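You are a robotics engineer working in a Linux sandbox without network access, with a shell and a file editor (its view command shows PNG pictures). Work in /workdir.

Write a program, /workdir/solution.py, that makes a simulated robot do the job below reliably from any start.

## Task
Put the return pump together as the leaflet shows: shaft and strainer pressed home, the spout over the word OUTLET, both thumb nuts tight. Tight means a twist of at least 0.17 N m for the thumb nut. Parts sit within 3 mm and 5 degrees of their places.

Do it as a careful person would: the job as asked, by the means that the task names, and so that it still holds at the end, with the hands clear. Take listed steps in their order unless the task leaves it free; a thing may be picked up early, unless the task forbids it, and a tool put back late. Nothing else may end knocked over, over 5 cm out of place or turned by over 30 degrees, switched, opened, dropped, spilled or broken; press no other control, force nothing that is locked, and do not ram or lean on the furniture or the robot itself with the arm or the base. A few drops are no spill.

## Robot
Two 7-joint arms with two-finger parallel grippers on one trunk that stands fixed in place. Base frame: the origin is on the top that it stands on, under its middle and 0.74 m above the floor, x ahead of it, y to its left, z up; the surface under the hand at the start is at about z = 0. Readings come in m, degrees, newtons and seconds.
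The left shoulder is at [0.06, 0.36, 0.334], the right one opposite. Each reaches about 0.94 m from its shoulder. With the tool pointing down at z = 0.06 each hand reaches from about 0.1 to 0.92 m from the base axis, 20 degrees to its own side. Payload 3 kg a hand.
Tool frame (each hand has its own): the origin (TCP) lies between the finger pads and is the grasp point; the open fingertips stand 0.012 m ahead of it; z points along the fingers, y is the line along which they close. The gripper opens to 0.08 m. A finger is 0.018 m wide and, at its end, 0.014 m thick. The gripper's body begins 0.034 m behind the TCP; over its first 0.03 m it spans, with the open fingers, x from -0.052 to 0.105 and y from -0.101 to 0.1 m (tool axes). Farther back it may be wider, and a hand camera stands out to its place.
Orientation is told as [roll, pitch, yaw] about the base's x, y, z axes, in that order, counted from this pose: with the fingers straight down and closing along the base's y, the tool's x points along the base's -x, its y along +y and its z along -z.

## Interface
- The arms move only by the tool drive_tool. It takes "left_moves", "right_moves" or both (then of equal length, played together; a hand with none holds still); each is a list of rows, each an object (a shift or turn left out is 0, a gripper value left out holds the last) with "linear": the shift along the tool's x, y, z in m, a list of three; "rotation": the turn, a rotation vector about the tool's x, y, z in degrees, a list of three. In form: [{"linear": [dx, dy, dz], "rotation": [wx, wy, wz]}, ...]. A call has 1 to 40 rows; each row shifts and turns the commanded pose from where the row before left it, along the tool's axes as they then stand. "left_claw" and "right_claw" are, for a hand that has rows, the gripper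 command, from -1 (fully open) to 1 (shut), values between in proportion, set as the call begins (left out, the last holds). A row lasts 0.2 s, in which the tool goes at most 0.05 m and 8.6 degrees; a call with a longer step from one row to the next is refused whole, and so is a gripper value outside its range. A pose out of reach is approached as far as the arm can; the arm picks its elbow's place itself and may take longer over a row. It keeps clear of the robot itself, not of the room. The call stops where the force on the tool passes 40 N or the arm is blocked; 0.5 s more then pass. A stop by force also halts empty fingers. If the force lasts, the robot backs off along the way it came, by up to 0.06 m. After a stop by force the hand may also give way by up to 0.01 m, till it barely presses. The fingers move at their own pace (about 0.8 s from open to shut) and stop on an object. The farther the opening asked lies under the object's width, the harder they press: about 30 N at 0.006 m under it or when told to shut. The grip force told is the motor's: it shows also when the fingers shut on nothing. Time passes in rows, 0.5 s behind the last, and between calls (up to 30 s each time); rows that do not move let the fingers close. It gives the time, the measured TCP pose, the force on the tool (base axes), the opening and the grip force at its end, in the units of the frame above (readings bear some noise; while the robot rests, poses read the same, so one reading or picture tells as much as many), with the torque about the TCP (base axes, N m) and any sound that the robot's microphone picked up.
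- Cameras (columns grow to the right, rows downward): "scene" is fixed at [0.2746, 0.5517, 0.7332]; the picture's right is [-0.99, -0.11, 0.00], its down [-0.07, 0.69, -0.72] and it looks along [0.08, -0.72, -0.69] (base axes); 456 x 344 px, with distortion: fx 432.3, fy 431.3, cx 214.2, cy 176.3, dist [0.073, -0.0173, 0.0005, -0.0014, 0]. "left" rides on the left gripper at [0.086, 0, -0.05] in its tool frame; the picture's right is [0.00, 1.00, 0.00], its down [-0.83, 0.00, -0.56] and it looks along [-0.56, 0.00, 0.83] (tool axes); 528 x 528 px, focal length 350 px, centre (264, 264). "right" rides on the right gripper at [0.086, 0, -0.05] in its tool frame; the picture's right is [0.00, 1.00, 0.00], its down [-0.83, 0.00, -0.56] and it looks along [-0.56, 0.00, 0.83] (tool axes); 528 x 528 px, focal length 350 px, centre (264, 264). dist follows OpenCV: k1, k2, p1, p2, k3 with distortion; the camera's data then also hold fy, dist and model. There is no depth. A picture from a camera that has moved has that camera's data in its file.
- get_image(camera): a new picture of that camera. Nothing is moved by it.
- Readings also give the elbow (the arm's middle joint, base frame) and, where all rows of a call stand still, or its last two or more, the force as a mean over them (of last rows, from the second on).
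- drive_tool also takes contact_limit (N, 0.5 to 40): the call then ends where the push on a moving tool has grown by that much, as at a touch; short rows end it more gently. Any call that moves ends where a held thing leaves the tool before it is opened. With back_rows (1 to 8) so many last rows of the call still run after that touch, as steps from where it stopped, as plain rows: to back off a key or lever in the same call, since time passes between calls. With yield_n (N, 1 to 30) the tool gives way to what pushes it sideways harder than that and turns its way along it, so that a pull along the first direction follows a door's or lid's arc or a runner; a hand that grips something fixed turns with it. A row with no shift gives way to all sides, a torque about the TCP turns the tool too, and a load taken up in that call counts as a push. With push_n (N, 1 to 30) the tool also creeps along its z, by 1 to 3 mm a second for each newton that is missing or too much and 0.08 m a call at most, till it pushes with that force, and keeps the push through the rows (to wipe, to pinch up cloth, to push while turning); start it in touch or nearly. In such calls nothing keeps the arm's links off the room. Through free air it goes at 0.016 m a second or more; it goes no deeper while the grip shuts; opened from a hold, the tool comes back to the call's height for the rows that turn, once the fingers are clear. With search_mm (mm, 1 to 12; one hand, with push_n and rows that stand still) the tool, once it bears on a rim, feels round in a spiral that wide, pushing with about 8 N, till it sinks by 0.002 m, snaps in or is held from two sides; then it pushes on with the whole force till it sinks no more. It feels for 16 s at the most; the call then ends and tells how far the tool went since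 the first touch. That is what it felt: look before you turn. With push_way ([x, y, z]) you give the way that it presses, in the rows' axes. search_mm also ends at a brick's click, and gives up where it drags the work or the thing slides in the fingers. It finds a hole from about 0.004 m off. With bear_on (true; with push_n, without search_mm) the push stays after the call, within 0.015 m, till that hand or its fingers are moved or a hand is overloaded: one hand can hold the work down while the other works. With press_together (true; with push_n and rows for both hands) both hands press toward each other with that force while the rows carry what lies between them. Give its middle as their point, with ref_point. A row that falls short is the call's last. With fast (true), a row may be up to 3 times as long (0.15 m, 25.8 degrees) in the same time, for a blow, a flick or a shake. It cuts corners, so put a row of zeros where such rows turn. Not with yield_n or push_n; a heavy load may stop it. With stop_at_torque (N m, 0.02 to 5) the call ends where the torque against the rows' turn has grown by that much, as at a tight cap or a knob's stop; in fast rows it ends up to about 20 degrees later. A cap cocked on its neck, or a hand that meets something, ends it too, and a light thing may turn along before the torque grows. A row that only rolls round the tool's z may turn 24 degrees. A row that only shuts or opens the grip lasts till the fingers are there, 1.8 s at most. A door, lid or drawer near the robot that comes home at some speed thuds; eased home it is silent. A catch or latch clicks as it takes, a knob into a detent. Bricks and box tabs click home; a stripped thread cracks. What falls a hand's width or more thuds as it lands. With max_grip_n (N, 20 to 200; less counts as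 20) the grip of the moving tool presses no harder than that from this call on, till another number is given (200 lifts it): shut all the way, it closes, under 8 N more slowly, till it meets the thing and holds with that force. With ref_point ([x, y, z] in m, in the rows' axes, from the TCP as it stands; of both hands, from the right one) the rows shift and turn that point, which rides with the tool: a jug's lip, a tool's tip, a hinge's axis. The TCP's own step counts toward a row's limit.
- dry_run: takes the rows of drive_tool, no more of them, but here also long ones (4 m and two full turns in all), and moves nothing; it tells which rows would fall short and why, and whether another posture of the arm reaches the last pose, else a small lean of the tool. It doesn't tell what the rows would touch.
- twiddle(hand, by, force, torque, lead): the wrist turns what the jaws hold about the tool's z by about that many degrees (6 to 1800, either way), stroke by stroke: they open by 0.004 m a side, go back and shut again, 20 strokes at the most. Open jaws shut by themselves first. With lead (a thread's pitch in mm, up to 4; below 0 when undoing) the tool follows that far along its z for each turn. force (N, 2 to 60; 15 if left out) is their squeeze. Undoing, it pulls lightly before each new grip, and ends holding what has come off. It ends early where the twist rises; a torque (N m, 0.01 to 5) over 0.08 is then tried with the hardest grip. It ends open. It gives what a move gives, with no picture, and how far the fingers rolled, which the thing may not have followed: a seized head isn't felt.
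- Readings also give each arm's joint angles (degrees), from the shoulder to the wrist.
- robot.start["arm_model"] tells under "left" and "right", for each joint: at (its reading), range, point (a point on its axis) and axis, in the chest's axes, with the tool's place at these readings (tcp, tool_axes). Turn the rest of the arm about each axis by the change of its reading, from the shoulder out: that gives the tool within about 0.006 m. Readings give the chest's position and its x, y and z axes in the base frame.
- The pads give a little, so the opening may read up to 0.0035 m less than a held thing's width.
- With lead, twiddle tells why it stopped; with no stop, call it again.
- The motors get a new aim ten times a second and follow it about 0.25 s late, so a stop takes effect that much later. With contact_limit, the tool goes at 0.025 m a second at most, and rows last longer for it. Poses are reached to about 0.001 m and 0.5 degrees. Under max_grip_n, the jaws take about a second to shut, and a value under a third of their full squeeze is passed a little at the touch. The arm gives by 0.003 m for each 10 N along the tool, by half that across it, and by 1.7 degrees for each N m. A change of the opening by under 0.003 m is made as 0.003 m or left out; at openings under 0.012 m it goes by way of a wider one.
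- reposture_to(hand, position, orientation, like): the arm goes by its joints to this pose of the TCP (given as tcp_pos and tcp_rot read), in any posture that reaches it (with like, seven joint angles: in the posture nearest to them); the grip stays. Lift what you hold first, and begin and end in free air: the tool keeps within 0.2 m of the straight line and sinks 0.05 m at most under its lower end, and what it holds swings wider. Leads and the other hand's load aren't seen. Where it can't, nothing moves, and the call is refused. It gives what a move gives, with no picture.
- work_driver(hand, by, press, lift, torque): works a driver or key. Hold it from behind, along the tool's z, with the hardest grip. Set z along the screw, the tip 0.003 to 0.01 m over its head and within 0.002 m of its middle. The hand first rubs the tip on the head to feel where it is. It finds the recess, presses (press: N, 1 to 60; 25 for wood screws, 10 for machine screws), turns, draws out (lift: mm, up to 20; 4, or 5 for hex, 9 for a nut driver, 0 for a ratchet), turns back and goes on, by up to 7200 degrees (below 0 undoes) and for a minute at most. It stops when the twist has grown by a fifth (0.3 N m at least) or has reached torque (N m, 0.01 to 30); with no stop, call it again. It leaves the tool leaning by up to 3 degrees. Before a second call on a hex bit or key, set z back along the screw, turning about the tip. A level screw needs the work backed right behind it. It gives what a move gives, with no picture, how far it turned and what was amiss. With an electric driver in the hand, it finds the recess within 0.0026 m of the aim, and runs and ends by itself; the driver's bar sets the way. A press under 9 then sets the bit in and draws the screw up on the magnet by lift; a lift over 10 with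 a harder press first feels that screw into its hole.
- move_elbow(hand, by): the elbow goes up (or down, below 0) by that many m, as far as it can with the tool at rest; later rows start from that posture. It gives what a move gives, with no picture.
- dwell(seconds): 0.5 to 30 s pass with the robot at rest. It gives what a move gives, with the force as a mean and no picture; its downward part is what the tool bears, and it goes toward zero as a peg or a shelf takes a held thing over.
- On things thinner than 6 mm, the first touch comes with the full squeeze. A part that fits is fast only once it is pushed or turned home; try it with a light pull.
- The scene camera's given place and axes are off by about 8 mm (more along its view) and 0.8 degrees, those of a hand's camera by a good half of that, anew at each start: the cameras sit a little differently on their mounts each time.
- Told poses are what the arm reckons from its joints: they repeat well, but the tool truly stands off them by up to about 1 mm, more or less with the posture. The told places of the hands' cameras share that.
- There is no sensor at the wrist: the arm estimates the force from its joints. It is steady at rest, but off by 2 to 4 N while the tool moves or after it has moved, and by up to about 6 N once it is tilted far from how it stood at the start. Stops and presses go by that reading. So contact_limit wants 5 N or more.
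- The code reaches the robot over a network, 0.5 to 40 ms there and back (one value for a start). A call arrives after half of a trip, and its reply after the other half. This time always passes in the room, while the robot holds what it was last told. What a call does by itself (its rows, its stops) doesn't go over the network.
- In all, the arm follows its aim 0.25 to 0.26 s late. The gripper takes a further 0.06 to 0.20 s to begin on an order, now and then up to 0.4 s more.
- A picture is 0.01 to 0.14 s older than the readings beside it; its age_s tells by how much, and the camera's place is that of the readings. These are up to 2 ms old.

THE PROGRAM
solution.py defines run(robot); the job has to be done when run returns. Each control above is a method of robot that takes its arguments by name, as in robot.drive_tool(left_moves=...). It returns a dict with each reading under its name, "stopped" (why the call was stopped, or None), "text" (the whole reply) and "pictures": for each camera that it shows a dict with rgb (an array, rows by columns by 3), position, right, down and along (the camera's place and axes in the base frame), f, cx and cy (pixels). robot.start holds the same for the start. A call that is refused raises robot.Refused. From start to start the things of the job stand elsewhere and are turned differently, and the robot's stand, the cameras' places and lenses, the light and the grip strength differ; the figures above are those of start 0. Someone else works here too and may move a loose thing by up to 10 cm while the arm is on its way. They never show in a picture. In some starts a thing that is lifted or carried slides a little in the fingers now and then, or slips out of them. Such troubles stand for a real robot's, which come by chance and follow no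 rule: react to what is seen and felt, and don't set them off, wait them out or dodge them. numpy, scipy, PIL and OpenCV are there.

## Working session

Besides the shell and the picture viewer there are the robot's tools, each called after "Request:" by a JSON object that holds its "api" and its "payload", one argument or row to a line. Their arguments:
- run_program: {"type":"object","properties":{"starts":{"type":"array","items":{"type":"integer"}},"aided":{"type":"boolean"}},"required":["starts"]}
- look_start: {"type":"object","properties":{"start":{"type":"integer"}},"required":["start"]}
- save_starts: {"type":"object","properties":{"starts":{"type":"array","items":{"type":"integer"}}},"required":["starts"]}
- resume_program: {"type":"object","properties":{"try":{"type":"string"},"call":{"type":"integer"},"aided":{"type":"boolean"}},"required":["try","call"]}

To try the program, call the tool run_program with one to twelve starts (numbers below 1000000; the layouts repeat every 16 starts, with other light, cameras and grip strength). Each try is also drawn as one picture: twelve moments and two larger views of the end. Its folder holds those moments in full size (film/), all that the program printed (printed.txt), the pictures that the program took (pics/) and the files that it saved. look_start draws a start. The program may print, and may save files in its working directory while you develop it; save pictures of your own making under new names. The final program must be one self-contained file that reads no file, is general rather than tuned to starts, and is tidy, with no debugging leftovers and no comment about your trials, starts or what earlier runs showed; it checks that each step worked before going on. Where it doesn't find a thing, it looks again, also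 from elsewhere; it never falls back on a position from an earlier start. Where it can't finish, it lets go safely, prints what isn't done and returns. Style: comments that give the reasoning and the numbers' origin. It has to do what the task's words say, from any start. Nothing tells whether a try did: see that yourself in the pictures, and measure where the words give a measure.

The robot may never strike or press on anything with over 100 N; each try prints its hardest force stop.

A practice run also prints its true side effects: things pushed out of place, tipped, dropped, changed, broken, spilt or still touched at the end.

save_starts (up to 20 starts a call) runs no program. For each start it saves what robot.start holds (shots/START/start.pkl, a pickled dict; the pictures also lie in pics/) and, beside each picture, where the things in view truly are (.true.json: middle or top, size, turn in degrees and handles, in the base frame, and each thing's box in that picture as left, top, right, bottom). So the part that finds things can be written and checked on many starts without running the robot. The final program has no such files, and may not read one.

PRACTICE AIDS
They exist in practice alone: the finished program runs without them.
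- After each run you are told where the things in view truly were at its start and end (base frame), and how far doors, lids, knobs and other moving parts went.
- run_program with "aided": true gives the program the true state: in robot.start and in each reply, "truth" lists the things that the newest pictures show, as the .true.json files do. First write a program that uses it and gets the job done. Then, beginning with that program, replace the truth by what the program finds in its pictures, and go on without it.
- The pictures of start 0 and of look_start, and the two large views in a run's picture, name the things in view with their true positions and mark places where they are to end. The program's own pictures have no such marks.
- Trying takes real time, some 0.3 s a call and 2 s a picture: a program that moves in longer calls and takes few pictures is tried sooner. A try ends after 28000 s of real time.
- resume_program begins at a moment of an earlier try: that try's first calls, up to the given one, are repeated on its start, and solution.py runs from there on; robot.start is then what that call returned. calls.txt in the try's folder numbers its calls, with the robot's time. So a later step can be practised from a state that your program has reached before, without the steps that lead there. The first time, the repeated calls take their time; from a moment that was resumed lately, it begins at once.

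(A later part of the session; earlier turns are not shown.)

```bash
cd /workdir && cat src/h_look.py
```

```text
# ------------------------------------------------------------------ finding everything
# What of the robot itself could be taken for a part: the trunk, and the plates under the arms.
ROBOT_BLOCKERS = [box_skin(low, high, 1) for low, high in (
    ((-0.065, -0.052, 0), (0.045, 0.052, 0.08)), ((-0.135, -0.035, 0.07), (0.075, 0.035, 0.115)),
    ((-0.14, -0.022, 0.1), (0.01, 0.022, 0.5)),
    ((-0.1, 0.26, 0), (0.085, 0.46, 0.02)), ((-0.1, -0.46, 0), (0.085, -0.26, 0.02)))]
SPHERE = unit(np.array([n for n in itertools.product((-1, 0, 1), repeat=3) if any(n)], float))
BENCH = (-0.05, -0.75), (0.7, 0.75)  # as far as the hands can work
# Views of the left hand that cover its half of the bench from 0.5 m: place, azimuths and elevation.
ANY_AZIMUTH = range(0, 360, 30)
SURVEY = [((0.2, 0.62), ANY_AZIMUTH, 90), ((0.32, 0.38), ANY_AZIMUTH, 90), ((0.5, 0.15), (-30, 0, 30), 62),
          ((0.34, 0.1), ANY_AZIMUTH, 90), ((0.14, -0.12), (180,), 75)]
# True things mostly score 0.7 to 1 in settle(); other things of their colour mostly stay under 0.55.
SURE, PLAIN = 0.7, 0.55
# On its seat a part scores 0.7 or more; the pump's own round edges can lend an absent one 0.5.
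SEATED = 0.62


class Watcher(Planner):
    """Knows where the things are, and looks again where they no longer are."""

    def __init__(self, robot):
        super().__init__(robot)
        self.mounts = {hand: Mount() for hand in HANDS}
        self.body = Thing("pump body", BODY, (BLACK, 70, 80, 90))
        self.holder = Thing("holder", HOLDER, (WOOD, 10, 80, 100))
        self.parts = pump_parts()
        self.shaft, self.impeller, self.ring, self.cover, *self.nuts, self.strainer = self.parts
        self.leaflet = None
        # Until the leaflet is found, it may stand anywhere ahead.
        self.obstacles["leaflet"] = [Convex.box(pose(), (0.3, -0.6, 0), (0.8, 0.6, 0.27))]

    def picture(self, hand):
        picture = self.call("get_image", camera=hand)["pictures"][hand]
        limbs = [apply(self.tool(other(hand)), points)
                 for points in HAND_BOXES + np.split(finger_skin(self.gap(other(hand))), 2)]
        for arm, shown in ((hand, BALL_LINK <= 3), (other(hand), ~BALL_IS_HAND)):
            centres = self.arms[arm].balls(self.joints(arm))[0]
            limbs += [centre + 1.05 * radius * SPHERE for centre, radius in zip(centres[shown], BALL_RADIUS[shown])]
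        return View(picture, self.mounts[hand], self.tool(hand), self.gap(hand), limbs)

    def look(self, target, distance, directions, hands=HANDS):
        """A picture of a point from the handiest of some (azimuth, elevation) directions; None if there is none."""
        options = []
        for hand, (azimuth, elevation) in itertools.product(hands, directions):
            tool = viewpoint(target, distance, azimuth, elevation)
            if self.hand_room(tool, OPEN) > 0.02:
                options.append((*self.best_posture(hand, [tool]), hand, tool))
        roomy = (option for option in sorted(options, key=lambda option: option[0]) if option[0] < 6
                 and self.arm_room(option[2], option[1], True, self.parked(other(option[2]), option[3][:3, 3])) > 0.02)
        for _, joints, hand, tool in itertools.islice(roomy, 3):
            try:
                self.make_way(hand, tool[:3, 3])
                self.travel(hand, joints)
            except Trouble:
                continue
            self.fingers(hand, OPEN)
            return self.picture(hand)
        return None

    def note(self, thing, where):
        thing.where = where
        self.obstacles.pop(thing.name, None)
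        if where is not None:
            self.obstacles[thing.name] = hull(thing.shape, where)
            thing.last_seen, thing.last_axis = thing.middle, where[:3, 2]

    def blockers(self, *but, above=0.0):
        """Corner points of everything else that is known to rise above a level, and may hide a thing or pass for it."""
        known = [[apply(thing.where @ solid.frame, solid.corners) for solid in thing.shape.solids]
                 for thing in [self.body, self.holder] + self.parts if thing.where is not None and thing not in but]
        known = [[corners for corners in solids if corners[:, 2].max() > above] for solids in known]
        leaflet = [] if self.leaflet is None else [apply(self.leaflet, LEAFLET_CORNERS)]
        return [np.vstack(solids) for solids in known if solids] + ROBOT_BLOCKERS + leaflet

    # -- the first look round

    def survey(self, turned=0):
        """Pictures of the whole bench, one by one; None for a place that no camera gets to see."""
        for hand, side in zip(HANDS, (1, -1)):
            for (x, y), azimuths, elevation in SURVEY:
                target = np.r_[turn(EZ, turned)[:2, :2] @ (0.04, 0) + (x - 0.04, side * y), 0]
                yield self.look(target, 0.52, [(azimuth, elevation) for azimuth in azimuths], [hand])

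    def find_leaflet(self, views):
        """It is large, so coarse pictures do; it faces the robot, give or take 45 degrees."""
        views = [view.coarse(4) for view in views]
        guesses = [pose((0.56, 0, 0), turn(EZ, yaw)) for yaw in range(-135, -44, 5)]
        where = best_match(LEAFLET, guesses, views, [view.free() for view in views], (0.18, 0.42), 0.012)
        self.fit_leaflet(where, views, 0.01)

    def fit_leaflet(self, where, views, error):
        """As an obstacle it is widened by what the fit may be off."""
        where, support = fit(LEAFLET, where, views, [0.02, 0.02, 0, 0, 0, 5], reaches=(4, 3, 2))
        if support > 0.5:
            self.leaflet = where
            corners = LEAFLET_CORNERS + np.sign(LEAFLET_CORNERS) * error
            self.obstacles["leaflet"] = [Convex.around(where, corners, [(0, -0.267, 0.142), (0, 0.267, 0.055)])]

    def find_body(self, views):
        """The body, and each camera's mount from how the body looks in its different views."""
        found = search(self.body, [view.coarse(3) for view in views], *BENCH, self.blockers(self.body))
        if not found or found[0][1] < 0.35:
            raise Trouble("the pump body was not found")
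        self.note(self.body, found[0][0])
        for hand in HANDS:
            own = [view for view in views if view.mount is self.mounts[hand]]
            self.calibrate(hand, own, (9, 7, 5, 4, 3, 2))
            # Views from all round separate the camera's offset from the body's place.
            for side in (45, 135, 225, 315):
                view = self.look(apply(self.body.where, EZ * 0.07), 0.21,
                                 itertools.product((side - 30, side, side + 30), (55, 70)), [hand])
                own += [view] if view else []
                views += [view] if view else []
            self.calibrate(hand, own, (9, 7, 5, 4, 3, 2, 2))
            self.mounts[hand].known = True
        where, support = fit(BODY, self.body.where, views, [2 * MM] * 3 + [0, 0, 1], self.blockers(self.body))
        if support < 0.5:
            raise Trouble("the pictures of the pump body do not agree")
        self.note(self.body, self.outlet_side(where, views))

    def calibrate(self, hand, views, reaches):
        where, _ = fit(BODY, self.body.where, views, [5 * MM, 5 * MM, 1 * MM, 0, 0, 2], self.blockers(self.body),
                       reaches, mount=self.mounts[hand])
        self.note(self.body, where)

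    def outlet_side(self, where, views):
        """Turn the body's frame so that the white lettering on its black deck is on the -y side."""
        word = grid((-0.014, -0.0375), (0.014, -0.0325), 0.5 * MM).reshape(-1, 3) + EZ * DECK * MM
        frames = where, where @ pose(axes=turn(EZ, 180))
        mottled = np.zeros(2)
        for view in views:
            pixels = view.project(np.array([apply(frame, word) for frame in frames]))
            if view.sample(view.free(), pixels).min() > 0:
                mottled += view.sample(view.log, pixels).mean(2).std(1)
        if mottled.max() < 2 * mottled.min() or mottled.max() == 0:
            raise Trouble("the word OUTLET was not found")
        return frames[mottled.argmax()]

    def look_round(self):
        for hand in HANDS:
            self.glide(hand, shifted(self.tool(hand), EZ * max(0, 0.42 - self.tool(hand)[2, 3])))
        views = list(filter(None, self.survey()))
        self.find_leaflet(views)
        self.find_body(views)
        if self.leaflet is not None:
            self.fit_leaflet(self.leaflet, [view.coarse(2) for view in views], 4 * MM)  # the mounts are known now
        # Plain colours first: what is known is masked, and cannot be taken for the white nuts.
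        for part in [self.shaft, self.ring, self.cover, self.impeller, self.strainer] + self.nuts:
            self.spot(part, views, *BENCH)

    # -- loose parts

    def spot_holder(self, views, low, high):
        """The board alone looks much the same from both ends; the shaft and the ring tell them apart."""
        blockers = self.blockers(self.holder, self.shaft, self.ring)
        found = search(self.holder, views, np.array(low) - 0.06, np.array(high) + 0.06, blockers)
        if not found or found[0][1] < PLAIN:
            return
        ends = [found[0][0] @ pose(axes=turn(EZ, yaw)) for yaw in (0, 180)]
        if self.holder.where is not None and self.shaft.placed:
            return self.note(self.holder, min(ends, key=lambda end: apart(end, self.holder.where)[1]))
        laden = joined((HOLDER, pose()), (SHAFT_END, SHAFT_ON_HOLDER), (RING, RING_ON_HOLDER))
        fits = [rated_fit(laden, end, views, [2 * MM, 2 * MM, 0.3 * MM, 0, 0, 2], blockers) for end in ends]
        self.note(self.holder, plainest(fits)[0])

    def round_about(self, part, where):
        """The blockers for a part in this pose; one that has fallen may lie on a board or on the deck."""
        if part.has_fallen:
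            return self.blockers(part, above=apply(where, part.shape.corners)[:, 2].min() + 0.024)
        return self.blockers(part, *([self.holder, self.ring] if part in (self.shaft, self.ring) else []))

    def refit_in_socket(self, where, views):
        """The shaft stands straight in its holder's socket; once jolted, it leans there by up to 4 degrees."""
        shape = SHAFT.among(HOLDER, inverse(where) @ self.holder.where, by_tone=False)
        blockers = self.blockers(self.shaft, self.holder, self.ring)
        best = rated_fit(shape, where, views, [2 * MM, 2 * MM, 0.3 * MM, 0, 0, 0], blockers)
        if best[1] < 0.85:
            for yaw, lean in [(0, 0)] + [(yaw, 4) for yaw in range(0, 360, 30)]:
                guess = pose(where[:3, 3], turn(turn(EZ, yaw) @ EX, lean) @ turn(EZ, heading(where[:3, 0])))
                leaning, score = rated_fit(shape, guess, views, [MM, MM, 0.3 * MM, 1, 1, 0], blockers)
                best = plainest([best, (leaning, score - 0.1)])
        return best

    def refit(self, part, where, views):
        """A part's pose and score from a good guess."""
        if part is self.shaft and where[2, 2] > 0.9 and self.holder.where is not None:
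            return self.refit_in_socket(where, views)
        blockers = self.round_about(part, where)
        fits = [settle(part, part.shape, where, views, blockers)]
        if not part.is_round and fits[0][1] < 0.8:
            fits += [settle(part, part.shape, where @ pose(axes=turn(EZ, yaw)), views, blockers)
                     for yaw in (-12, -6, 6, 12)]
        if part.has_fallen:
            fits.append(settle(part, part.shape.by_edges(), where, views, blockers))
        return plainest(fits)

    def accept(self, part, where, views):
        """Note a part that was found. A round one may be given any spin, so it gets the one that suits its grips."""
        if part is self.strainer:
            where = slots_last(where, views)
        if part is self.shaft and where[2, 2] < 0.9 and where[:3, 2] @ part.last_axis < 0:
            where = end_for_end(SHAFT, where)  # its ends look alike, but it most likely points as it did before
        if part is self.ring and self.holder.where is not None:
            across = unit(np.cross(where[:3, 2], self.holder.where[:3, 0]))  # some grips then fit between the rails
            where = pose(where[:3, 3], np.c_[np.cross(across, where[:3, 2]), across, where[:3, 2]])
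        elif part.is_round:
            where = pose(where[:3, 3], turn(EZ, heading(where[:3, 2])) @ turn(EY, angle_between(where[:3, 2], EZ)))
        self.note(part, where)
        return True

    def spot(self, part, views, low, high):
        """Search a rectangle of the bench for a part, and note where it is; False if it does not show."""
        found, beside = [], [part]
        if part in (self.shaft, self.ring):
            beside += [self.holder, self.ring]
            self.spot_holder(views, low, high)
            if self.holder.where is not None:
                place = SHAFT_ON_HOLDER if part is self.shaft else RING_ON_HOLDER
                found = [self.refit(part, self.holder.where @ place, views)]
        if not found or found[0][1] < PLAIN:
            found = search(part, views, low, high, self.blockers(*beside))
        return bool(found) and found[0][1] > PLAIN and self.accept(part, found[0][0], views)

    def suspects(self, part, view):
        """The poses in which a part that has fallen may lie, by one picture: on the bench or on the pump's deck."""
        seen = view.onto_level(np.array([(0, 0), (0, 1), (1, 0), (1, 1)]) * view.size, 0)[:, :2]
        bench = np.clip(seen.min(0), *BENCH), np.clip(seen.max(0), *BENCH)
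        deck = self.body.middle[:2] - 0.05, self.body.middle[:2] + 0.05
        found = []
        for (area, level), by_tone in itertools.product(((bench, 0), (deck, DECK)), (True, False)):
            rests = {(lean, level) for lean, _ in part.rests}
            found += search(part, [view], *area, self.blockers(part, above=level * MM + 0.024), by_tone, rests)
        if part is self.shaft and self.holder.where is not None:
            found.append(self.refit(part, self.holder.where @ SHAFT_ON_HOLDER, [view]))
        return [where for where, score in sorted(found, key=lambda pair: -pair[1]) if score > 0.45]

    def close_views(self, point, elevations=(50, 70)):
        """Pictures of a point from two different sides."""
        views, azimuths = [], ANY_AZIMUTH
        for distance in (0.2, 0.2, 0.3, 0.3):
            directions = [way for way in itertools.product(azimuths, elevations) if self.in_sight(point, *way)]
            view = self.look(point, distance, directions) if len(views) < 2 else None
            if view:
                views, azimuths = views + [view], heading(view.eye[:3, 2]) + np.arange(60, 301, 30)
        return views

    def can_rest(self, part, where):
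        """A part that has fallen neither floats nor lies inside the pump; loose things it may have pushed away."""
        skin = apply(where, part.skin)
        gaps = {name: min(piece.distance(skin).min() for piece in pieces) for name, pieces in self.obstacles.items()}
        if part is self.shaft and gaps.get(self.holder.name, 0) < -1.5 * MM:
            return False  # the holder's rails and edges look just like the shaft lying along them
        return min(skin[:, 2].min(), *gaps.values()) < 5 * MM and gaps[self.body.name] > -3.5 * MM

    def inspect(self, part, where, eye):
        """A suspect's score, pose and pictures from close by. If it leans on a board, it is nearer to the eye."""
        middle, lying = apply(where, part.shape.middle), abs(where[2, 2]) < 0.9
        views = self.close_views(middle)
        if not views:
            return 0.0, where, views
        best, score = self.refit(part, where, views)
        if part is self.shaft and not lying:
            return score, best, views
        score *= self.can_rest(part, best)
        if len(views) > 1 and score < 0.85:
            axes, blockers = level_axes(where), self.round_about(part, where)
            guesses = [pose(middle + (eye - middle) * rise / (eye - middle)[2],
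                            axes @ turn(EX, roll) @ turn(EY, pitch) @ axes.T) @ pose(-middle) @ where
                       for rise in np.arange(0, 0.022, 0.003) for pitch in range(-18, 19, 6)
                       for roll in ((0,) if lying else range(-18, 19, 9))]
            small = [view.coarse(2) for view in views]
            masks = [view.free(blockers, length(middle - view.eye[:3, 3])) for view in small]
            for shape in (part.shape, part.shape.by_edges()):
                guess = best_match(shape, guesses, small, masks, 4.5 * MM, 1.5 * MM)
                leaning, rating = rated_fit(shape, guess, views, [2 * MM] * 3 + [4 * (not lying), 4, 4], blockers, axes)
                if rating - 0.05 > score and self.can_rest(part, leaning):
                    best, score = leaning, rating - 0.05
        return score, best, views

    def views_for(self, part):
        """Pictures from above and from the sides of where a part last was, then of all the bench."""
        if part.last_seen is not None:
            for distance, azimuths, elevations in ((0.38, ANY_AZIMUTH, (90, 75)), (0.3, range(0, 180, 30), (70, 55)),
                                                   (0.3, range(180, 360, 30), (70, 55))):
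                yield self.look(np.r_[part.last_seen[:2], 0], distance, itertools.product(azimuths, elevations))
        yield from self.survey(turned=self.random.uniform(0, 360))

    def find(self, part):
        """Look for a part that is not where it was; it may have been moved, or have fallen in any way."""
        self.note(part, None)
        part.has_fallen, inspected, best = True, [], (0.0,)
        doubt = 0.12 * (part is self.shaft)  # any straight edge is a fair match for it
        for count, view in enumerate(filter(None, self.views_for(part))):
            # From above, the pump's own round edges look like a part on its seat, so it must show from the sides too.
            if self.spot_on_seat(part, [view]):
                top = apply(part.where, part.shape.middle * (0, 0, 2))
                if self.spot_on_seat(part, self.close_views(top, (35, 50)) or [view]):
                    return
            for where in self.suspects(part, view)[:3]:
                middle = apply(where, part.shape.middle)
                if best[0] - doubt < SURE and sum(length(middle - place) < 0.02 for place in inspected) < 2:
                    best = max(best, self.inspect(part, where, view.eye[:3, 3]), key=lambda found: found[0])
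                    inspected.append(middle)
            # The more places have shown nothing better, the more a fair match counts.
            if best[0] - doubt > max(SURE - 0.025 * count, PLAIN):
                return self.accept(part, *best[1:])
        raise Trouble(f"the {part.name} was not found")

    def still_there(self, part, view):
        """Refine a part's pose from close by; if it has been moved, search round there and say False."""
        where, score = self.refit(part, part.where, [view])
        shift, twist = apart(where, part.where)
        # Right where it is expected, less is needed to believe in it.
        if score > (0.35 if shift < 3 * MM else PLAIN) and shift < 8 * MM and twist < 15:
            self.note(part, where)
            return True
        if part.has_fallen or not self.spot(part, [view], part.middle[:2] - 0.13, part.middle[:2] + 0.13):
            self.note(part, None)
        return False

    def neighbours_moved(self, part, view):
        """Other parts near this one may have been moved too, and the hand is to keep clear of them."""
        moved = False
        for neighbour in self.parts:
            if neighbour is part or neighbour.placed or neighbour.where is None:
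                continue
            middle = neighbour.middle
            shown = view.sample(view.free(self.blockers(neighbour, self.holder)), view.project(neighbour.corners))
            if shown.min() > 0 and self.refit(neighbour, neighbour.where, [view])[1] < 0.35:
                self.spot(neighbour, [view], middle[:2] - 0.12, middle[:2] + 0.12)
                moved |= length(neighbour.middle - middle) > 8 * MM
        return moved

    # -- the pump as it grows

    def assembly(self, *but):
        """The body with the parts that are on it, in the body's frame."""
        return joined((BODY, pose()), *[(part.shape, inverse(self.body.where) @ part.where)
                                        for part in self.parts if part.placed and part not in but])

    def in_sight(self, point, azimuth, elevation):
        """Whether the pump leaves a point in sight for a camera that looks this way."""
        eye = point - 0.2 * turn(EZ, azimuth) @ turn(EY, elevation) @ EX
        eye, point = apply(inverse(self.body.where), [eye, point])
        return self.assembly().first_hit(eye, point[None])[0][0] > 0.195

    def seen_body(self, views, blockers=(), but=()):
        """The body's pose as these pictures have it, with the arm's own error in this posture taken out."""
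        where, _ = fit(self.assembly(*but), self.body.where, views, [1.2 * MM, 1.2 * MM, 0.6 * MM, 0, 0, 0.4],
                       [], (5, 4, 3, 2, 2), masks=[view.free(blockers) for view in views])
        return where

    def seen_on_pump(self, part, views, guess, spread):
        """Fit a part that is on the pump, from a guess in the body's frame; gives its pose there, and its score."""
        body = self.seen_body(views, [apply(self.body.where @ guess, part.shape.corners)] * (part is not self.ring),
                              [part])
        shapes = [part.shape.among(self.assembly(part), inverse(guess), by_tone) for by_tone in (True, False)]
        where, score = plainest(rated_fit(shape, body @ guess, views, spread) for shape in shapes)
        return inverse(body) @ where, score

    def spot_on_seat(self, part, views):
        """A part that has left the fingers over the pump may stand on its seat, at any level."""
        self.note(part, None)
        masks, levels = [view.free() for view in views], np.arange(part.seated, part.meets + MM, MM)
        scores = [match(part.shape.among(self.assembly(part), inverse(part.seat(level)), by_tone=False),
                        self.body.where @ part.seat(level), views, masks, np.zeros((1, 3)))[0][0] for level in levels]
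        guess = part.seat(levels[np.argmax(scores)])
        where, score = self.seen_on_pump(part, views, guess, [MM, MM, MM, 2, 2, 2 * (not part.is_round)])
        if score > SEATED and length(where[:2, 3] - guess[:2, 3]) < 2 * MM and angle_between(where[:3, 2], EZ) < 5:
            self.note(part, self.body.where @ part.seat(where[2, 3]))
        return part.where is not None

    def is_started(self, part):
        """Whether a part stands on its seat's axis, low enough to be held there."""
        where = inverse(self.body.where) @ part.where
        return length(where[:2, 3] - (part.x, 0)) < 2 * MM and where[2, 3] < part.meets + MM
```

```bash
cd /workdir && cat src/j_fit.py src/k_screw.py src/z_run.py
```

```text
# ------------------------------------------------------------------ fitting a part to the pump
FIRM = 32.0  # N; push fits take up to 25 N, and the robot stops at 40 N
SIDEWAYS_GIVE = 0.15 * MM  # per N, as the arm itself gives across the tool


class Fitter(Carrier):
    def __init__(self, robot):
        super().__init__(robot)
        self.pump = None  # the body's pose, as the working hand's camera has it

    def over_seat(self, part, plan, level):
        """The tool pose that has the held part on its seat's axis, with its lower end at a level."""
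        spin = self.body.where[:3, :3].T @ plan.target[:3, :3]
        return self.pump @ part.seat(level) @ pose(axes=spin) @ plan.held

    def level(self, plan):
        return (inverse(self.pump) @ self.tool(plan.hand) @ inverse(plan.held))[2, 3]

    def seen_in_hand(self, part, plan, views):
        """Between flat pads a part can only slide along them and swing about their closing line."""
        tool = self.tool(plan.hand)
        shape = part.shape.among(self.assembly(), plan.held @ inverse(tool) @ self.pump, by_tone=False)
        slides = grid((-0.012, -0.012), (0.012, 0.012), MM).reshape(-1, 3)[:, [0, 2, 1]] @ tool[:3, :3].T
        swing_step = np.degrees(1.5 * MM / length(part.shape.corners - plan.held[:3, 3]).max())
        swings = np.arange(-round(22 / swing_step), round(22 / swing_step) + 1) * swing_step
        guesses = [tool @ pose(axes=turn(EY, swing)) @ inverse(plan.held) for swing in swings]
        small = [view.coarse(max(1, int(0.9 * MM / view.pixel_size(tool[:3, 3])))) for view in views]
        masks = [view.free(within=length(view.eye[:3, 3] - tool[:3, 3]) + 0.02) for view in small]
        scores = np.array([match(shape, guess, small, masks, slides)[0] for guess in guesses])
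        # It most likely lies as it was taken, so a change has to show clearly.
        scores -= 6 * length(slides) + np.abs(swings[:, None]) / 300
        swing, slide = np.unravel_index(scores.argmax(), scores.shape)
        guesses = [tool @ inverse(plan.held), shifted(guesses[swing], slides[slide])]
        spread = [1.5 * MM, 0.5 * MM, 1.5 * MM, 0.7, 2, 0.7]
        if not part.is_round:
            # The cover is held by its round intake, which may also roll between the pads.
            guesses += [guess @ pose(axes=turn(EZ, spin)) for guess in guesses for spin in (-10, -5, 5, 10)]
            spread[3] = spread[5] = 2
        kept, *others = [rated_fit(shape, guess, views, spread, axes=tool[:3, :3]) for guess in guesses]
        moved = plainest(others)
        return moved if moved[1] > kept[1] + 0.06 else kept

    def side_view(self, part, plan):
        """A hand's own camera sees a swing about its closing line end on; the other one can see it from the side."""
        where, across = self.tool(plan.hand) @ inverse(plan.held), heading(self.tool(plan.hand)[:3, 1])
        azimuths = [across + side + skew for side in (0, 180) for skew in (-50, -35, -15, 15, 35, 50)]
        for distance in (0.22, 0.28, 0.35):
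            directions = [way for way in itertools.product(azimuths, (15, 30)) if self.in_sight(where[:3, 3], *way)]
            view = self.look(where[:3, 3], distance, directions, [other(plan.hand)])
            if view:
                self.make_way(plan.hand, where[:3, 3])
                body = self.seen_body([view], [apply(where, part.shape.corners)])
                view.told = self.pump @ inverse(body) @ view.told
                return [view]
        return []

    def take_aim(self, part, plan, from_aside):
        """Part and pump are seen in the same pictures, so that the errors of arm and camera drop out."""
        hand = plan.hand
        views = [self.picture(hand)]
        self.check_hold(plan)
        self.pump = self.seen_body(views, [apply(self.tool(hand) @ inverse(plan.held), part.shape.corners)])
        where, score = self.seen_in_hand(part, plan, views)
        # In one picture alone a part that has swung looks much like one that has slid, the thin shaft most of all.
        shift, swing = apart(where @ plan.held, self.tool(hand))
        doubtful = part is self.shaft or shift > 3 * MM or swing > 4
        if from_aside or doubtful or score < PLAIN:
            views += self.side_view(part, plan)
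            where, score = self.seen_in_hand(part, plan, views)
        if score > 0.4 and (len(views) > 1 or from_aside or not doubtful):
            plan.held = inverse(where) @ self.tool(hand)
        if self.hand_room(self.over_seat(part, plan, part.released), self.gap(hand) + 0.006, [part.name]) < -MM:
            plan.troubles += 2
            raise Trouble("it has slid too far in the fingers")

    def feel_down(self, part, plan, level, aside=0.0):
        """Lower a part towards a level, until it touches something."""
        self.line(plan.hand, shifted(self.over_seat(part, plan, level), aside),
                  step=1.5 * MM, contact_limit=TOUCH, rest=3)

    def raise_to(self, plan, level):
        if self.level(plan) < level - MM:
            self.glide(plan.hand, shifted(self.tool(plan.hand), EZ * (level - self.level(plan))), step=3 * MM)

    def enter(self, part, plan, aside):
        """Lower a part this far beside its aim until it is in or stands on a rim; gives the force reading before."""
        hand, above = plan.hand, part.meets + 4 * MM
        self.raise_to(plan, above)
        self.line(hand, shifted(self.over_seat(part, plan, self.level(plan)), aside), step=3 * MM, contact_limit=TOUCH)
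        self.feel_down(part, plan, above, aside)
        free = self.force(hand)
        if self.level(plan) < above + 2 * MM:
            # Friction in its joints keeps the arm up to 1 mm beside the commanded way; that is steered against.
            drift = (self.tool(hand) - self.commanded(hand))[:3, 3] * (1, 1, 0)
            self.line(hand, shifted(self.commanded(hand), -drift))
            self.feel_down(part, plan, part.entered - 2 * MM * (part is not self.ring), aside - drift)
            if part is not self.ring:
                # The impeller rubs on the shaft from the start.
                self.push(plan, free, part.entered, lambda _: 26 if part is self.impeller else TOUCH)
        return free

    def gauge(self, nut, plan):
        """A nut goes only 2 mm onto its stud unturned, too little to go by a picture: its rim feels the stud's top."""
        self.enter(nut, plan, self.tool(plan.hand)[:3, 1] * (3.5 * MM, 3.5 * MM, 0))
        if nut.meets - 2.3 * MM < self.level(plan) < nut.meets + 4 * MM:
            self.pump = shifted(self.pump, EZ * (self.level(plan) - nut.meets))

    def feel_in(self, part, plan, tries):
        """Try the aim, then the likeliest places round it; gives the force reading in free air once the part is in."""
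        hand, places = plan.hand, grid((-4 * MM,) * 2, (4 * MM,) * 2, 0.25 * MM).reshape(-1, 3)
        sight = unit((self.tool(hand) @ CAMERA_ON_TOOL)[:3, 2] * (1, 1, 0))
        doubt = length(places) - 0.3 * np.abs(places @ sight)  # a picture tells least along its line of sight
        for _ in range(tries):
            aside = places[doubt.argmin()]
            free = self.enter(part, plan, aside)
            if self.level(plan) < part.entered + 3 * MM * (part is self.ring):
                return free
            # The chamfers catch a part from about 1 mm off, and just beyond that they push it towards the hole.
            touched = (self.tool(hand) - self.over_seat(part, plan, self.level(plan)))[:3, 3] * (1, 1, 0)
            doubt[(length(places - touched) < 1.4 * MM) | (length(places - aside) < 0.6 * MM)] = np.inf
            nudge = (self.force(hand) - free) * (1, 1, 0)
            doubt -= 0.15 * places @ nudge / max(length(nudge), 4)
        return None

    def push(self, plan, free, level, limit):
        """Push down in strides, giving way sideways, to a level, a snap or a force that depends on the friction."""
        hand, snaps, friction = plan.hand, self.sounds.count("snap"), 0.0
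        for _ in range(60):
            force, left = self.force(hand) - free, self.level(plan) - level
            if left > 6 * MM:
                friction = force[2]
            if left < 0 or force[2] > min(FIRM, limit(friction)):
                return
            if self.sounds.count("snap") > snaps and limit(friction) >= FIRM:
                return
            sideways = force * (1, 1, 0)
            give = unit(sideways) * np.clip(length(sideways) - 2, 0, 6) * SIDEWAYS_GIVE
            # The arm gives by 1 mm for every 4 to 5 N, so a stride that meets a stop adds that much force.
            stride = np.clip(min(left - 8 * MM, (38 - force[2]) / 5 * MM), MM, 5 * MM)
            self.line(hand, shifted(self.commanded(hand), give - EZ * stride), step=MM, rest=3)

    def press(self, part, plan, free):
        """Bring a part that has entered right home: until it snaps in, or the force rises over its friction."""
        if part.snaps:
            self.push(plan, free, part.seated - 6 * MM, lambda _: FIRM)
            return self.sounds[-1:] == ["snap"]
        # The impeller stops just short of the floor of its well: forced against that, it unseats the shaft.
        self.push(plan, free, part.released - 2 * MM * (part is not self.impeller), lambda friction: friction + 5)
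        return self.level(plan) < part.released + 2 * MM

    def mount(self, part, plan):
        """Put the part in the hand on its seat and let go; False if it is on, but still has to be pressed home."""
        hand, hover = plan.hand, max(part.meets, COLLAR_TOP * MM) + 12 * MM
        self.carry(part, plan)
        self.pump = self.body.where
        self.line(hand, self.over_seat(part, plan, hover), step=4 * MM, contact_limit=TOUCH)
        for from_aside, tries in ((False, 3), (True, 7)):
            self.take_aim(part, plan, from_aside)
            if part in self.nuts:
                self.gauge(part, plan)
            free = self.feel_in(part, plan, 1 if part is self.ring else tries)
            home = free is not None and (part is self.ring or self.press(part, plan, free))
            if free is not None and not home and part is self.shaft and part.has_fallen:
                # Its ends look alike, but only one of them catches.
                self.raise_to(plan, hover)
                plan.held, plan.is_relay = end_for_end(SHAFT, pose()) @ plan.held, True
                raise Trouble("it does not snap in, and is to be turned end for end")
            # Pulled off again, the impeller would take the shaft with it.
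            if home or (free is not None and (part.snaps or part is self.impeller)):
                self.let_go(part, plan)
                return home
            self.raise_to(plan, hover)
        self.setbacks.append((hand, plan.target @ plan.held))
        raise Trouble("it does not go onto its seat")

    def confirm(self, part, hand, level):
        """See that a part sits at a level on its seat; in doubt, from two more sides."""
        guess, views = part.seat(level), [self.picture(hand)]
        spread = [1.5 * MM, 1.5 * MM, 2 * MM, 2, 2, 2 * (not part.is_round)]
        for azimuths in (range(0, 180, 30), range(180, 360, 30), None):
            where, score = self.seen_on_pump(part, views, guess, spread)
            shift = length(apply(where, part.shape.middle) - apply(guess, part.shape.middle))
            if score > SEATED and shift < 2.5 * MM and angle_between(where[:3, 2], EZ) < 5:
                part.placed = True
                return self.note(part, self.body.where @ guess)
            if azimuths:
                view = self.look(apply(self.body.where @ guess, part.shape.corners[-1] * EZ), 0.17,
                                 itertools.product(azimuths, (40, 55)))
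                views += [view] if view else []
        self.note(part, None)
        raise Trouble("it does not show on its seat")

    def next_step(self, part):
        """Do whatever brings a part nearer to its seat from where it is now."""
        level = part.released if part in self.nuts else part.seated
        if self.carried and self.carried.is_relay:
            self.set_down(part, self.carried)
        elif self.carried:
            hand = self.carried.hand
            if self.mount(part, self.carried):
                self.confirm(part, hand, level)
            else:
                self.spot_on_seat(part, [self.picture(hand)])
        elif part.where is None:
            self.find(part)
        elif self.is_started(part):
            hand = self.push_home(part)
            if part.snaps and self.sounds[-1:] != ["snap"]:
                raise Trouble("it does not snap in")
            self.confirm(part, hand, level)
        else:
            plan = self.reach(part)
            if plan:
                self.take(part, plan)

    def push_home(self, part):
        """Press on top of a part that stands on its seat, with the fingertips; gives the hand."""
        top = part.shape.corners[:, 2].max()
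        plans = [Plan(0, hand, grip(top + TIPS[0, 2], 0, spin)) for hand in HANDS for spin in range(0, 360, 45)]
        ways = [[shifted(part.where @ plan.held, EZ * STAND_OFF), self.body.where @ part.seat(part.seated) @ plan.held]
                for plan in plans]
        plan, way = min(zip(plans, ways), key=lambda pair: self.best_posture(pair[0].hand, pair[1])[0])
        hand, plan.target = plan.hand, part.where
        self.go(hand, way)
        if part.snaps or part is self.impeller:
            # On the impeller the fingers leave room for the shaft between them.
            self.glide(hand, way[0], opening=0.0 if part.snaps else 0.012)
            self.pump, level = self.seen_body([self.picture(hand)]), self.level(plan) - STAND_OFF
            self.feel_down(part, plan, level + 5 * MM)
            free = self.force(hand)
            self.feel_down(part, plan, part.seated)
            self.press(part, plan, free)
            self.glide(hand, way[0], step=0.01)
        self.fingers(hand, OPEN)
        return hand

    def fit_part(self, part):
        troubles, shaken, self.sounds = 0, False, []
        for _ in range(40):
            try:
                if shaken:
                    self.recover(part)
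                shaken = False
                self.next_step(part)
            except Trouble as trouble:
                print(f"{part.name}: {trouble}")
                troubles, shaken = troubles + 1, True
            if part.placed or troubles > 10:
                break
        if not part.placed:
            raise Trouble(f"the {part.name} could not be fitted")


# ------------------------------------------------------------------ the thumb nuts
PITCH = 1.0 * MM  # from how far a nut sinks with each turn
# The fingers close across the line of the studs; rolled further than this they would meet the cover's intake.
SWING = 50
TIGHT = 0.17  # N m, as the task asks
HEAD_OPENING = 0.036


class Screwer(Fitter):
    def reach_nut(self, nut):
        """Bring open fingers down round a nut's head; gives the hand and its pose in the middle of a stroke."""
        options = []
        for hand, spin in itertools.product(HANDS, (0, 180)):
            held = grip(32 * MM, 0, spin)
            rolls = [nut.where @ held @ pose(axes=turn(EZ, roll)) for roll in (-SWING, 0, SWING, 0)]
            way = [shifted(rolls[-1], EZ * STAND_OFF)] + rolls
            options.append((self.best_posture(hand, way)[0] + 2 * self.misses(hand, way[-1]), hand, held, way))
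        _, hand, held, way = min(options, key=lambda option: option[0])
        self.setbacks.append((hand, way[-1]))  # until the work on the nut is done
        self.go(hand, way)
        if not self.in_reach(hand, way[0], way[-1], *way[1:]):
            raise Trouble("the arm cannot roll there")
        self.glide(hand, way[0], opening=HEAD_OPENING)
        tool = self.seen_body([self.picture(hand)]) @ inverse(self.body.where) @ nut.where @ held
        self.line(hand, shifted(tool, EZ * STAND_OFF), tool, step=4 * MM, contact_limit=TOUCH + 3)
        if apart(self.tool(hand), tool)[0] > 3 * MM:
            raise Trouble("the fingers met something beside it")
        return hand, tool

    def leave_nut(self, nut, hand, middle):
        self.glide(hand, middle)
        self.withdraw(hand, [nut.name], rise=STAND_OFF)
        self.setbacks.pop()

    def grip_nut(self, hand, middle):
        """Roll back with open fingers, and shut them for the next stroke."""
        self.glide(hand, middle @ pose(axes=turn(EZ, -SWING)))
        self.fingers(hand, 0)
        if not 0.02 < self.gap(hand) < 0.027:
            raise Trouble("it is not between the fingers")

    def roll(self, hand, degrees, step, **options):
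        count = int(np.ceil(degrees / step))
        return self.drive(hand, [{"linear": [0, 0, 0], "rotation": [0, 0, degrees / count]}] * count, **options)

    def run_down(self, nut):
        """Spin a nut down its stud to just above the cover, which one nut alone would tip on its seal."""
        hand, middle = self.reach_nut(nut)
        level, sinking = (inverse(self.body.where) @ nut.where)[2, 3], PITCH * 2 * SWING / 360
        for _ in range(round((level - nut.seated - 0.6 * MM) / sinking)):
            self.grip_nut(hand, middle)
            # A free nut stays well under this torque, even with the errors of a reading in motion.
            stopped = self.roll(hand, 2 * SWING, 20, stop_at_torque=0.4)["stopped"]
            self.fingers(hand, HEAD_OPENING)
            if not stopped:
                level, middle = level - sinking, shifted(middle, -EZ * sinking)
                self.note(nut, self.body.where @ nut.seat(level))
        self.leave_nut(nut, hand, middle)
        where, score = self.seen_on_pump(nut, [self.picture(hand)], nut.seat(level), [MM, MM, 2 * MM, 2, 2, 0])
        if score > PLAIN and where[2, 3] > nut.seated + 2.5 * MM:
            self.note(nut, self.body.where @ nut.seat(where[2, 3]))
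            raise Trouble("it has not run down its stud")

    def felt_stroke(self, hand):
        """Roll through a stroke in small steps, and give the twist after each."""
        twists = []
        for _ in range(2 * SWING // 10):
            if self.roll(hand, 10, 5)["stopped"]:
                raise Trouble("the fingers met something beside it")
            twists.append(-self.tool(hand)[:3, 2] @ self.now[hand + "_torque"])
        return np.sort(twists)

    def tighten(self, nut):
        """Turn a nut finger tight: until the pads slip round its head, which limits the twist to about 0.4 N m."""
        hand, middle = self.reach_nut(nut)
        self.glide(hand, middle @ pose(axes=turn(EZ, -SWING)))
        idle = np.median(self.felt_stroke(hand))  # what joint friction alone reads in this posture
        hard_strokes = 0
        for _ in range(9):
            self.grip_nut(hand, middle)
            # Single readings scatter by 0.1 N m, so the three highest of a stroke count, and in two strokes.
            hard_strokes += self.felt_stroke(hand)[-3:].mean() - idle > TIGHT + 0.05
            self.fingers(hand, HEAD_OPENING)
            if hard_strokes == 2:
                self.note(nut, self.body.where @ nut.seat(nut.seated))
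                return self.leave_nut(nut, hand, middle)
        raise Trouble("it does not come tight")

    def work_nut(self, work, nut):
        """Try some work on a nut up to three times, letting go in between; False if it never went through."""
        for _ in range(3):
            try:
                work(nut)
                return True
            except Trouble as trouble:
                print(f"{nut.name}: {trouble}")
                self.hands_off()
        return False

    def hands_off(self):
        for hand in HANDS:
            if self.tool(hand)[2, 3] < 0.15 and not len(self.load[hand]):
                self.fingers(hand, max(self.gap(hand), HEAD_OPENING))
                self.withdraw(hand, rise=STAND_OFF)


# ------------------------------------------------------------------ the whole job
class Assembler(Screwer):
    def __init__(self, robot):
        super().__init__(robot)
        self.tight = []

    def assemble(self):
        self.look_round()
        self.fit_part(self.shaft)
        self.fit_part(self.impeller)
        if self.sounds[-1:] == ["pop"]:
            self.push_home(self.shaft)  # the impeller has pulled it out of its catch
        self.fit_part(self.ring)
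        self.fit_part(self.cover)
        for nut in self.nuts:
            self.fit_part(nut)
            self.work_nut(self.run_down, nut)
        # The cover rocks on its seal, so the nut that was tightened first is tried again after the other.
        for nut in self.nuts[::-1] + self.nuts[1:]:
            if self.work_nut(self.tighten, nut):
                self.tight.append(nut)
        self.fit_part(self.strainer)

    def stand_back(self):
        """Put down what is still held, and take both hands away from the work."""
        if self.carried:
            self.put_aside(next(part for part in self.parts if not part.placed))
        for hand in HANDS:
            self.withdraw(hand, rise=0.03)

    def left_undone(self):
        return ([f"{part.name} not fitted" for part in self.parts if not part.placed]
                + [f"{nut.name} not tight" for nut in self.nuts if nut not in self.tight])


def run(robot):
    assembler = Assembler(robot)
    for work in (assembler.assemble, assembler.stand_back):
        try:
            work()
        except Exception as trouble:  # whatever stops the work, the hands are still to let go and stand back
            print(f"Stopped: {trouble}")
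    undone = assembler.left_undone()
    print("Not done: " + ", ".join(undone) if undone else "The pump is assembled.")
```

```bash
cd /workdir && cat dev/x11.py; cat dev/t42.py; cat dev/d.sh dev/build.sh; ls runs/054_start0 runs/054_start4; head -c 1500 runs/054_start0/printed.txt
```

```text
def run(robot):
    m=D(robot); rng=np.random.default_rng(int(abs(robot.start['left_tcp_pos'][0])*1e4)); out=[]
    m.obstacles['leaflet']=[Convex.box(pose(),(0.42,-0.6,0),(0.8,0.6,0.28)),Convex.box(pose(),(0.05,-0.7,0),(0.8,0.7,0.1))]
    for h in HANDS: m.glide(h,shifted(m.tool(h),EZ*max(0,0.42-m.tool(h)[2,3])))
    for h in HANDS: m.travel(h,PARKED)
    def rand_tool(low,high,lean):
        return pose(rng.uniform(low,high),turn(EZ,rng.uniform(0,360))@turn(EY,rng.uniform(0,lean))@turn(EZ,rng.uniform(0,360))@POINTING_DOWN)
    def closest(h,q,qo,kind):
        a=m.arms[h].balls(q); b=m.arms[other(h)].balls(qo)[0]
        d=length(a[:,:,None]-b)-BALL_RADIUS[:,None]-BALL_RADIUS; d[:,BALL_LINK==0]=9
        return d,a,b
    t0=time.time()
    for rnd in range(26):
        h=HANDS[rnd%2]; o=other(h); side=1 if h=='left' else -1
        try:
            m.travel(h,PARKED)
            if rnd%4<2: qo=np.r_[rng.uniform(-150,-60),PARKED[1:]]
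            else:
                for _ in range(200):
                    qo=m.best_posture(o,[rand_tool((0.2,-0.25,0.17),(0.32,0.25,0.25),50)])[1]
                    if qo is not None and m.arm_room(o,qo)>0.03: break
            m.travel(o,qo)
        except Trouble as e: m.log('setup',e); continue
        qo=m.joints(o); got=0
        for _ in range(3000):
            if got>=9: break
            T=rand_tool((-0.05,-0.6,0.16),(0.42,0.6,0.6),90)
            Q=m.arms[h].postures(T,12.0); Q=Q[(m.arms[h].slack(Q)>15)&(abs(Q[:,2])<50)]
            if not len(Q): continue
            q=Q[rng.integers(len(Q))]
            if m.arm_room(h,q)<0.04: continue
            d,a,b=closest(h,q,qo,0); i,j=np.unravel_index(d[0].argmin(),d[0].shape)
            if not 0.09<d[0,i,j]<0.13 or BALL_LINK[i]<5: continue
            try: m.travel(h,q)
            except Trouble as e: m.log('travel',e); continue
            q0=m.joints(h); way=unit(b[j]-a[0,i]); T=m.tool(h)
            if T[2,3]+way[2]*0.14<0.14: continue
            txt=''
            for k in range(3):
                r=m.line(h,shifted(T,way*0.05*(k+1)),step=0.0125)
                if 'out of reach' in r['text'] or r['stopped']: txt=r['stopped'] or [l for l in r['text'].split('\n') if 'out of reach' in l][0]; break
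                if m.tool(h)[2,3]<0.15: break
            qb=m.joints(h); m.aim[h]=None; m.line(h,T,step=0.03); rep=[]
            if 'other arm' in txt:
                got+=1; q0=m.joints(h)
                for s in np.arange(1,0,-0.12):
                    g=q0+s*(qb-q0); G=m.arms[h].tool(g)
                    try:
                        r=m.call('reposture_to',hand=h,position=G[:3,3].tolist(),orientation=Rotation.from_matrix(G[:3,:3]@POINTING_DOWN).as_euler('xyz',degrees=True).tolist(),like=g.tolist())
                        rep.append((True,g,m.joints(h))); m.aim[h]=None; m.line(h,T,step=0.03); break
                    except Trouble: rep.append((False,g,None))
            out.append((h,qb,m.joints(o),txt,rep)); pickle.dump(out,open('bound.pkl','wb'))
    print(len(out),sum('other arm' in o[3] for o in out))
from util import *
def pair(h,q,qo):
    a=ARMS[h].balls(np.array(q,float))[0]; b=ARMS[other(h)].balls(np.array(qo,float))[0]
    d=length(a[:,None]-b)-BALL_RADIUS[:,None]-BALL_RADIUS; d[BALL_LINK==0]=9
    out=[]
    for k in np.argsort(d.ravel())[:3]:
        i,j=np.unravel_index(k,d.shape); out.append(f'{d[i,j]*1000:.0f}mm {BALLS[i][:2]} vs {BALLS[j][:2]}')
    print(h,np.round(q),ARMS[h].tool(np.array(q,float))[:3,3].round(3),*out,sep='\n    ')
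R=[-131,-15,-4,125,-1,70,1]
for q in ([45.3,77.2,68.4,51.2,-63.3,143.6,2.7],[46.9,83.6,79.4,46.1,-73.3,143.9,-3.5],[73,56,0,57,-18,124,-19],[64,59,18,55,-29,128,-12],[57,64,35,54,-39,133,-7]): pair('left',q,R)
L=[46.5,19.1,3.6,128.7,-9.3,92.1,-184.2]
for q in ([78.1,-57.6,-19.5,160,-48.2,56.7,49.3],[91,-58,-27,160,-55,59,58],[119,-51,-41,166,-64,53,79]): pair('right',q,L)
cd /workdir; cat src/[a-y]_*.py > dev/k.py; cat src/*.py dev/dlib.py dev/$1.py > solution.py; python -c "import solution"
cd /workdir; cat src/[a-y]_*.py > dev/k.py; cat src/*.py > solution.py
runs/054_start0:
bound.pkl
calls.txt
film
film.png
log.txt
pics
printed.txt
solution.py

runs/054_start4:
bound.pkl
calls.txt
film
film.png
log.txt
pics
printed.txt
solution.py
Traceback (most recent call last):
  File "solution.py", line 2366, in travel
    try: return super().travel(hand,goal)
                ~~~~~~~~~~~~~~^^^^^^^^^^^
  File "solution.py", line 456, in travel
    self.leg(hand, joints)
    ~~~~~~~~^^^^^^^^^^^^^^
  File "solution.py", line 2371, in leg
    try: return super().leg(hand,joints,halve)
                ~~~~~~~~~~~^^^^^^^^^^^^^^^^^^^
  File "solution.py", line 477, in leg
    raise Trouble(f"the {hand} arm did not arrive: {reply['stopped']}")
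<run_path>.Trouble: the right arm did not arrive: None

During handling of the above exception, another exception occurred:

Traceback (most recent call last):
  File "solution.py", line 2419, in run
    try: m.travel(h,q)
         ~~~~~~~~^^^^^
  File "solution.py", line 2368, in travel
    s.log('  TRAVELFAIL',hand,e,'goal',np.round(goal),'L',s.joints('left'),'R',s.joints('right')); s.event('travelfail',hand,goal,s.joints('left'),s.joints('right'),s.load); raise
                                                                                                   ~~~~~~~^^^^^^^^^^^^^^^^^^^^^^^^^^^^^^^^^^^^^^^^^^^^^^^^^^^^^^^^^^^^^^^^^^
  File "solution.py", line 2301, in event
    def event(s,*a): s.events=getattr(s,'events',[])+[(s.n,len(s.shots))+copy.deepcopy(a)]
     
```

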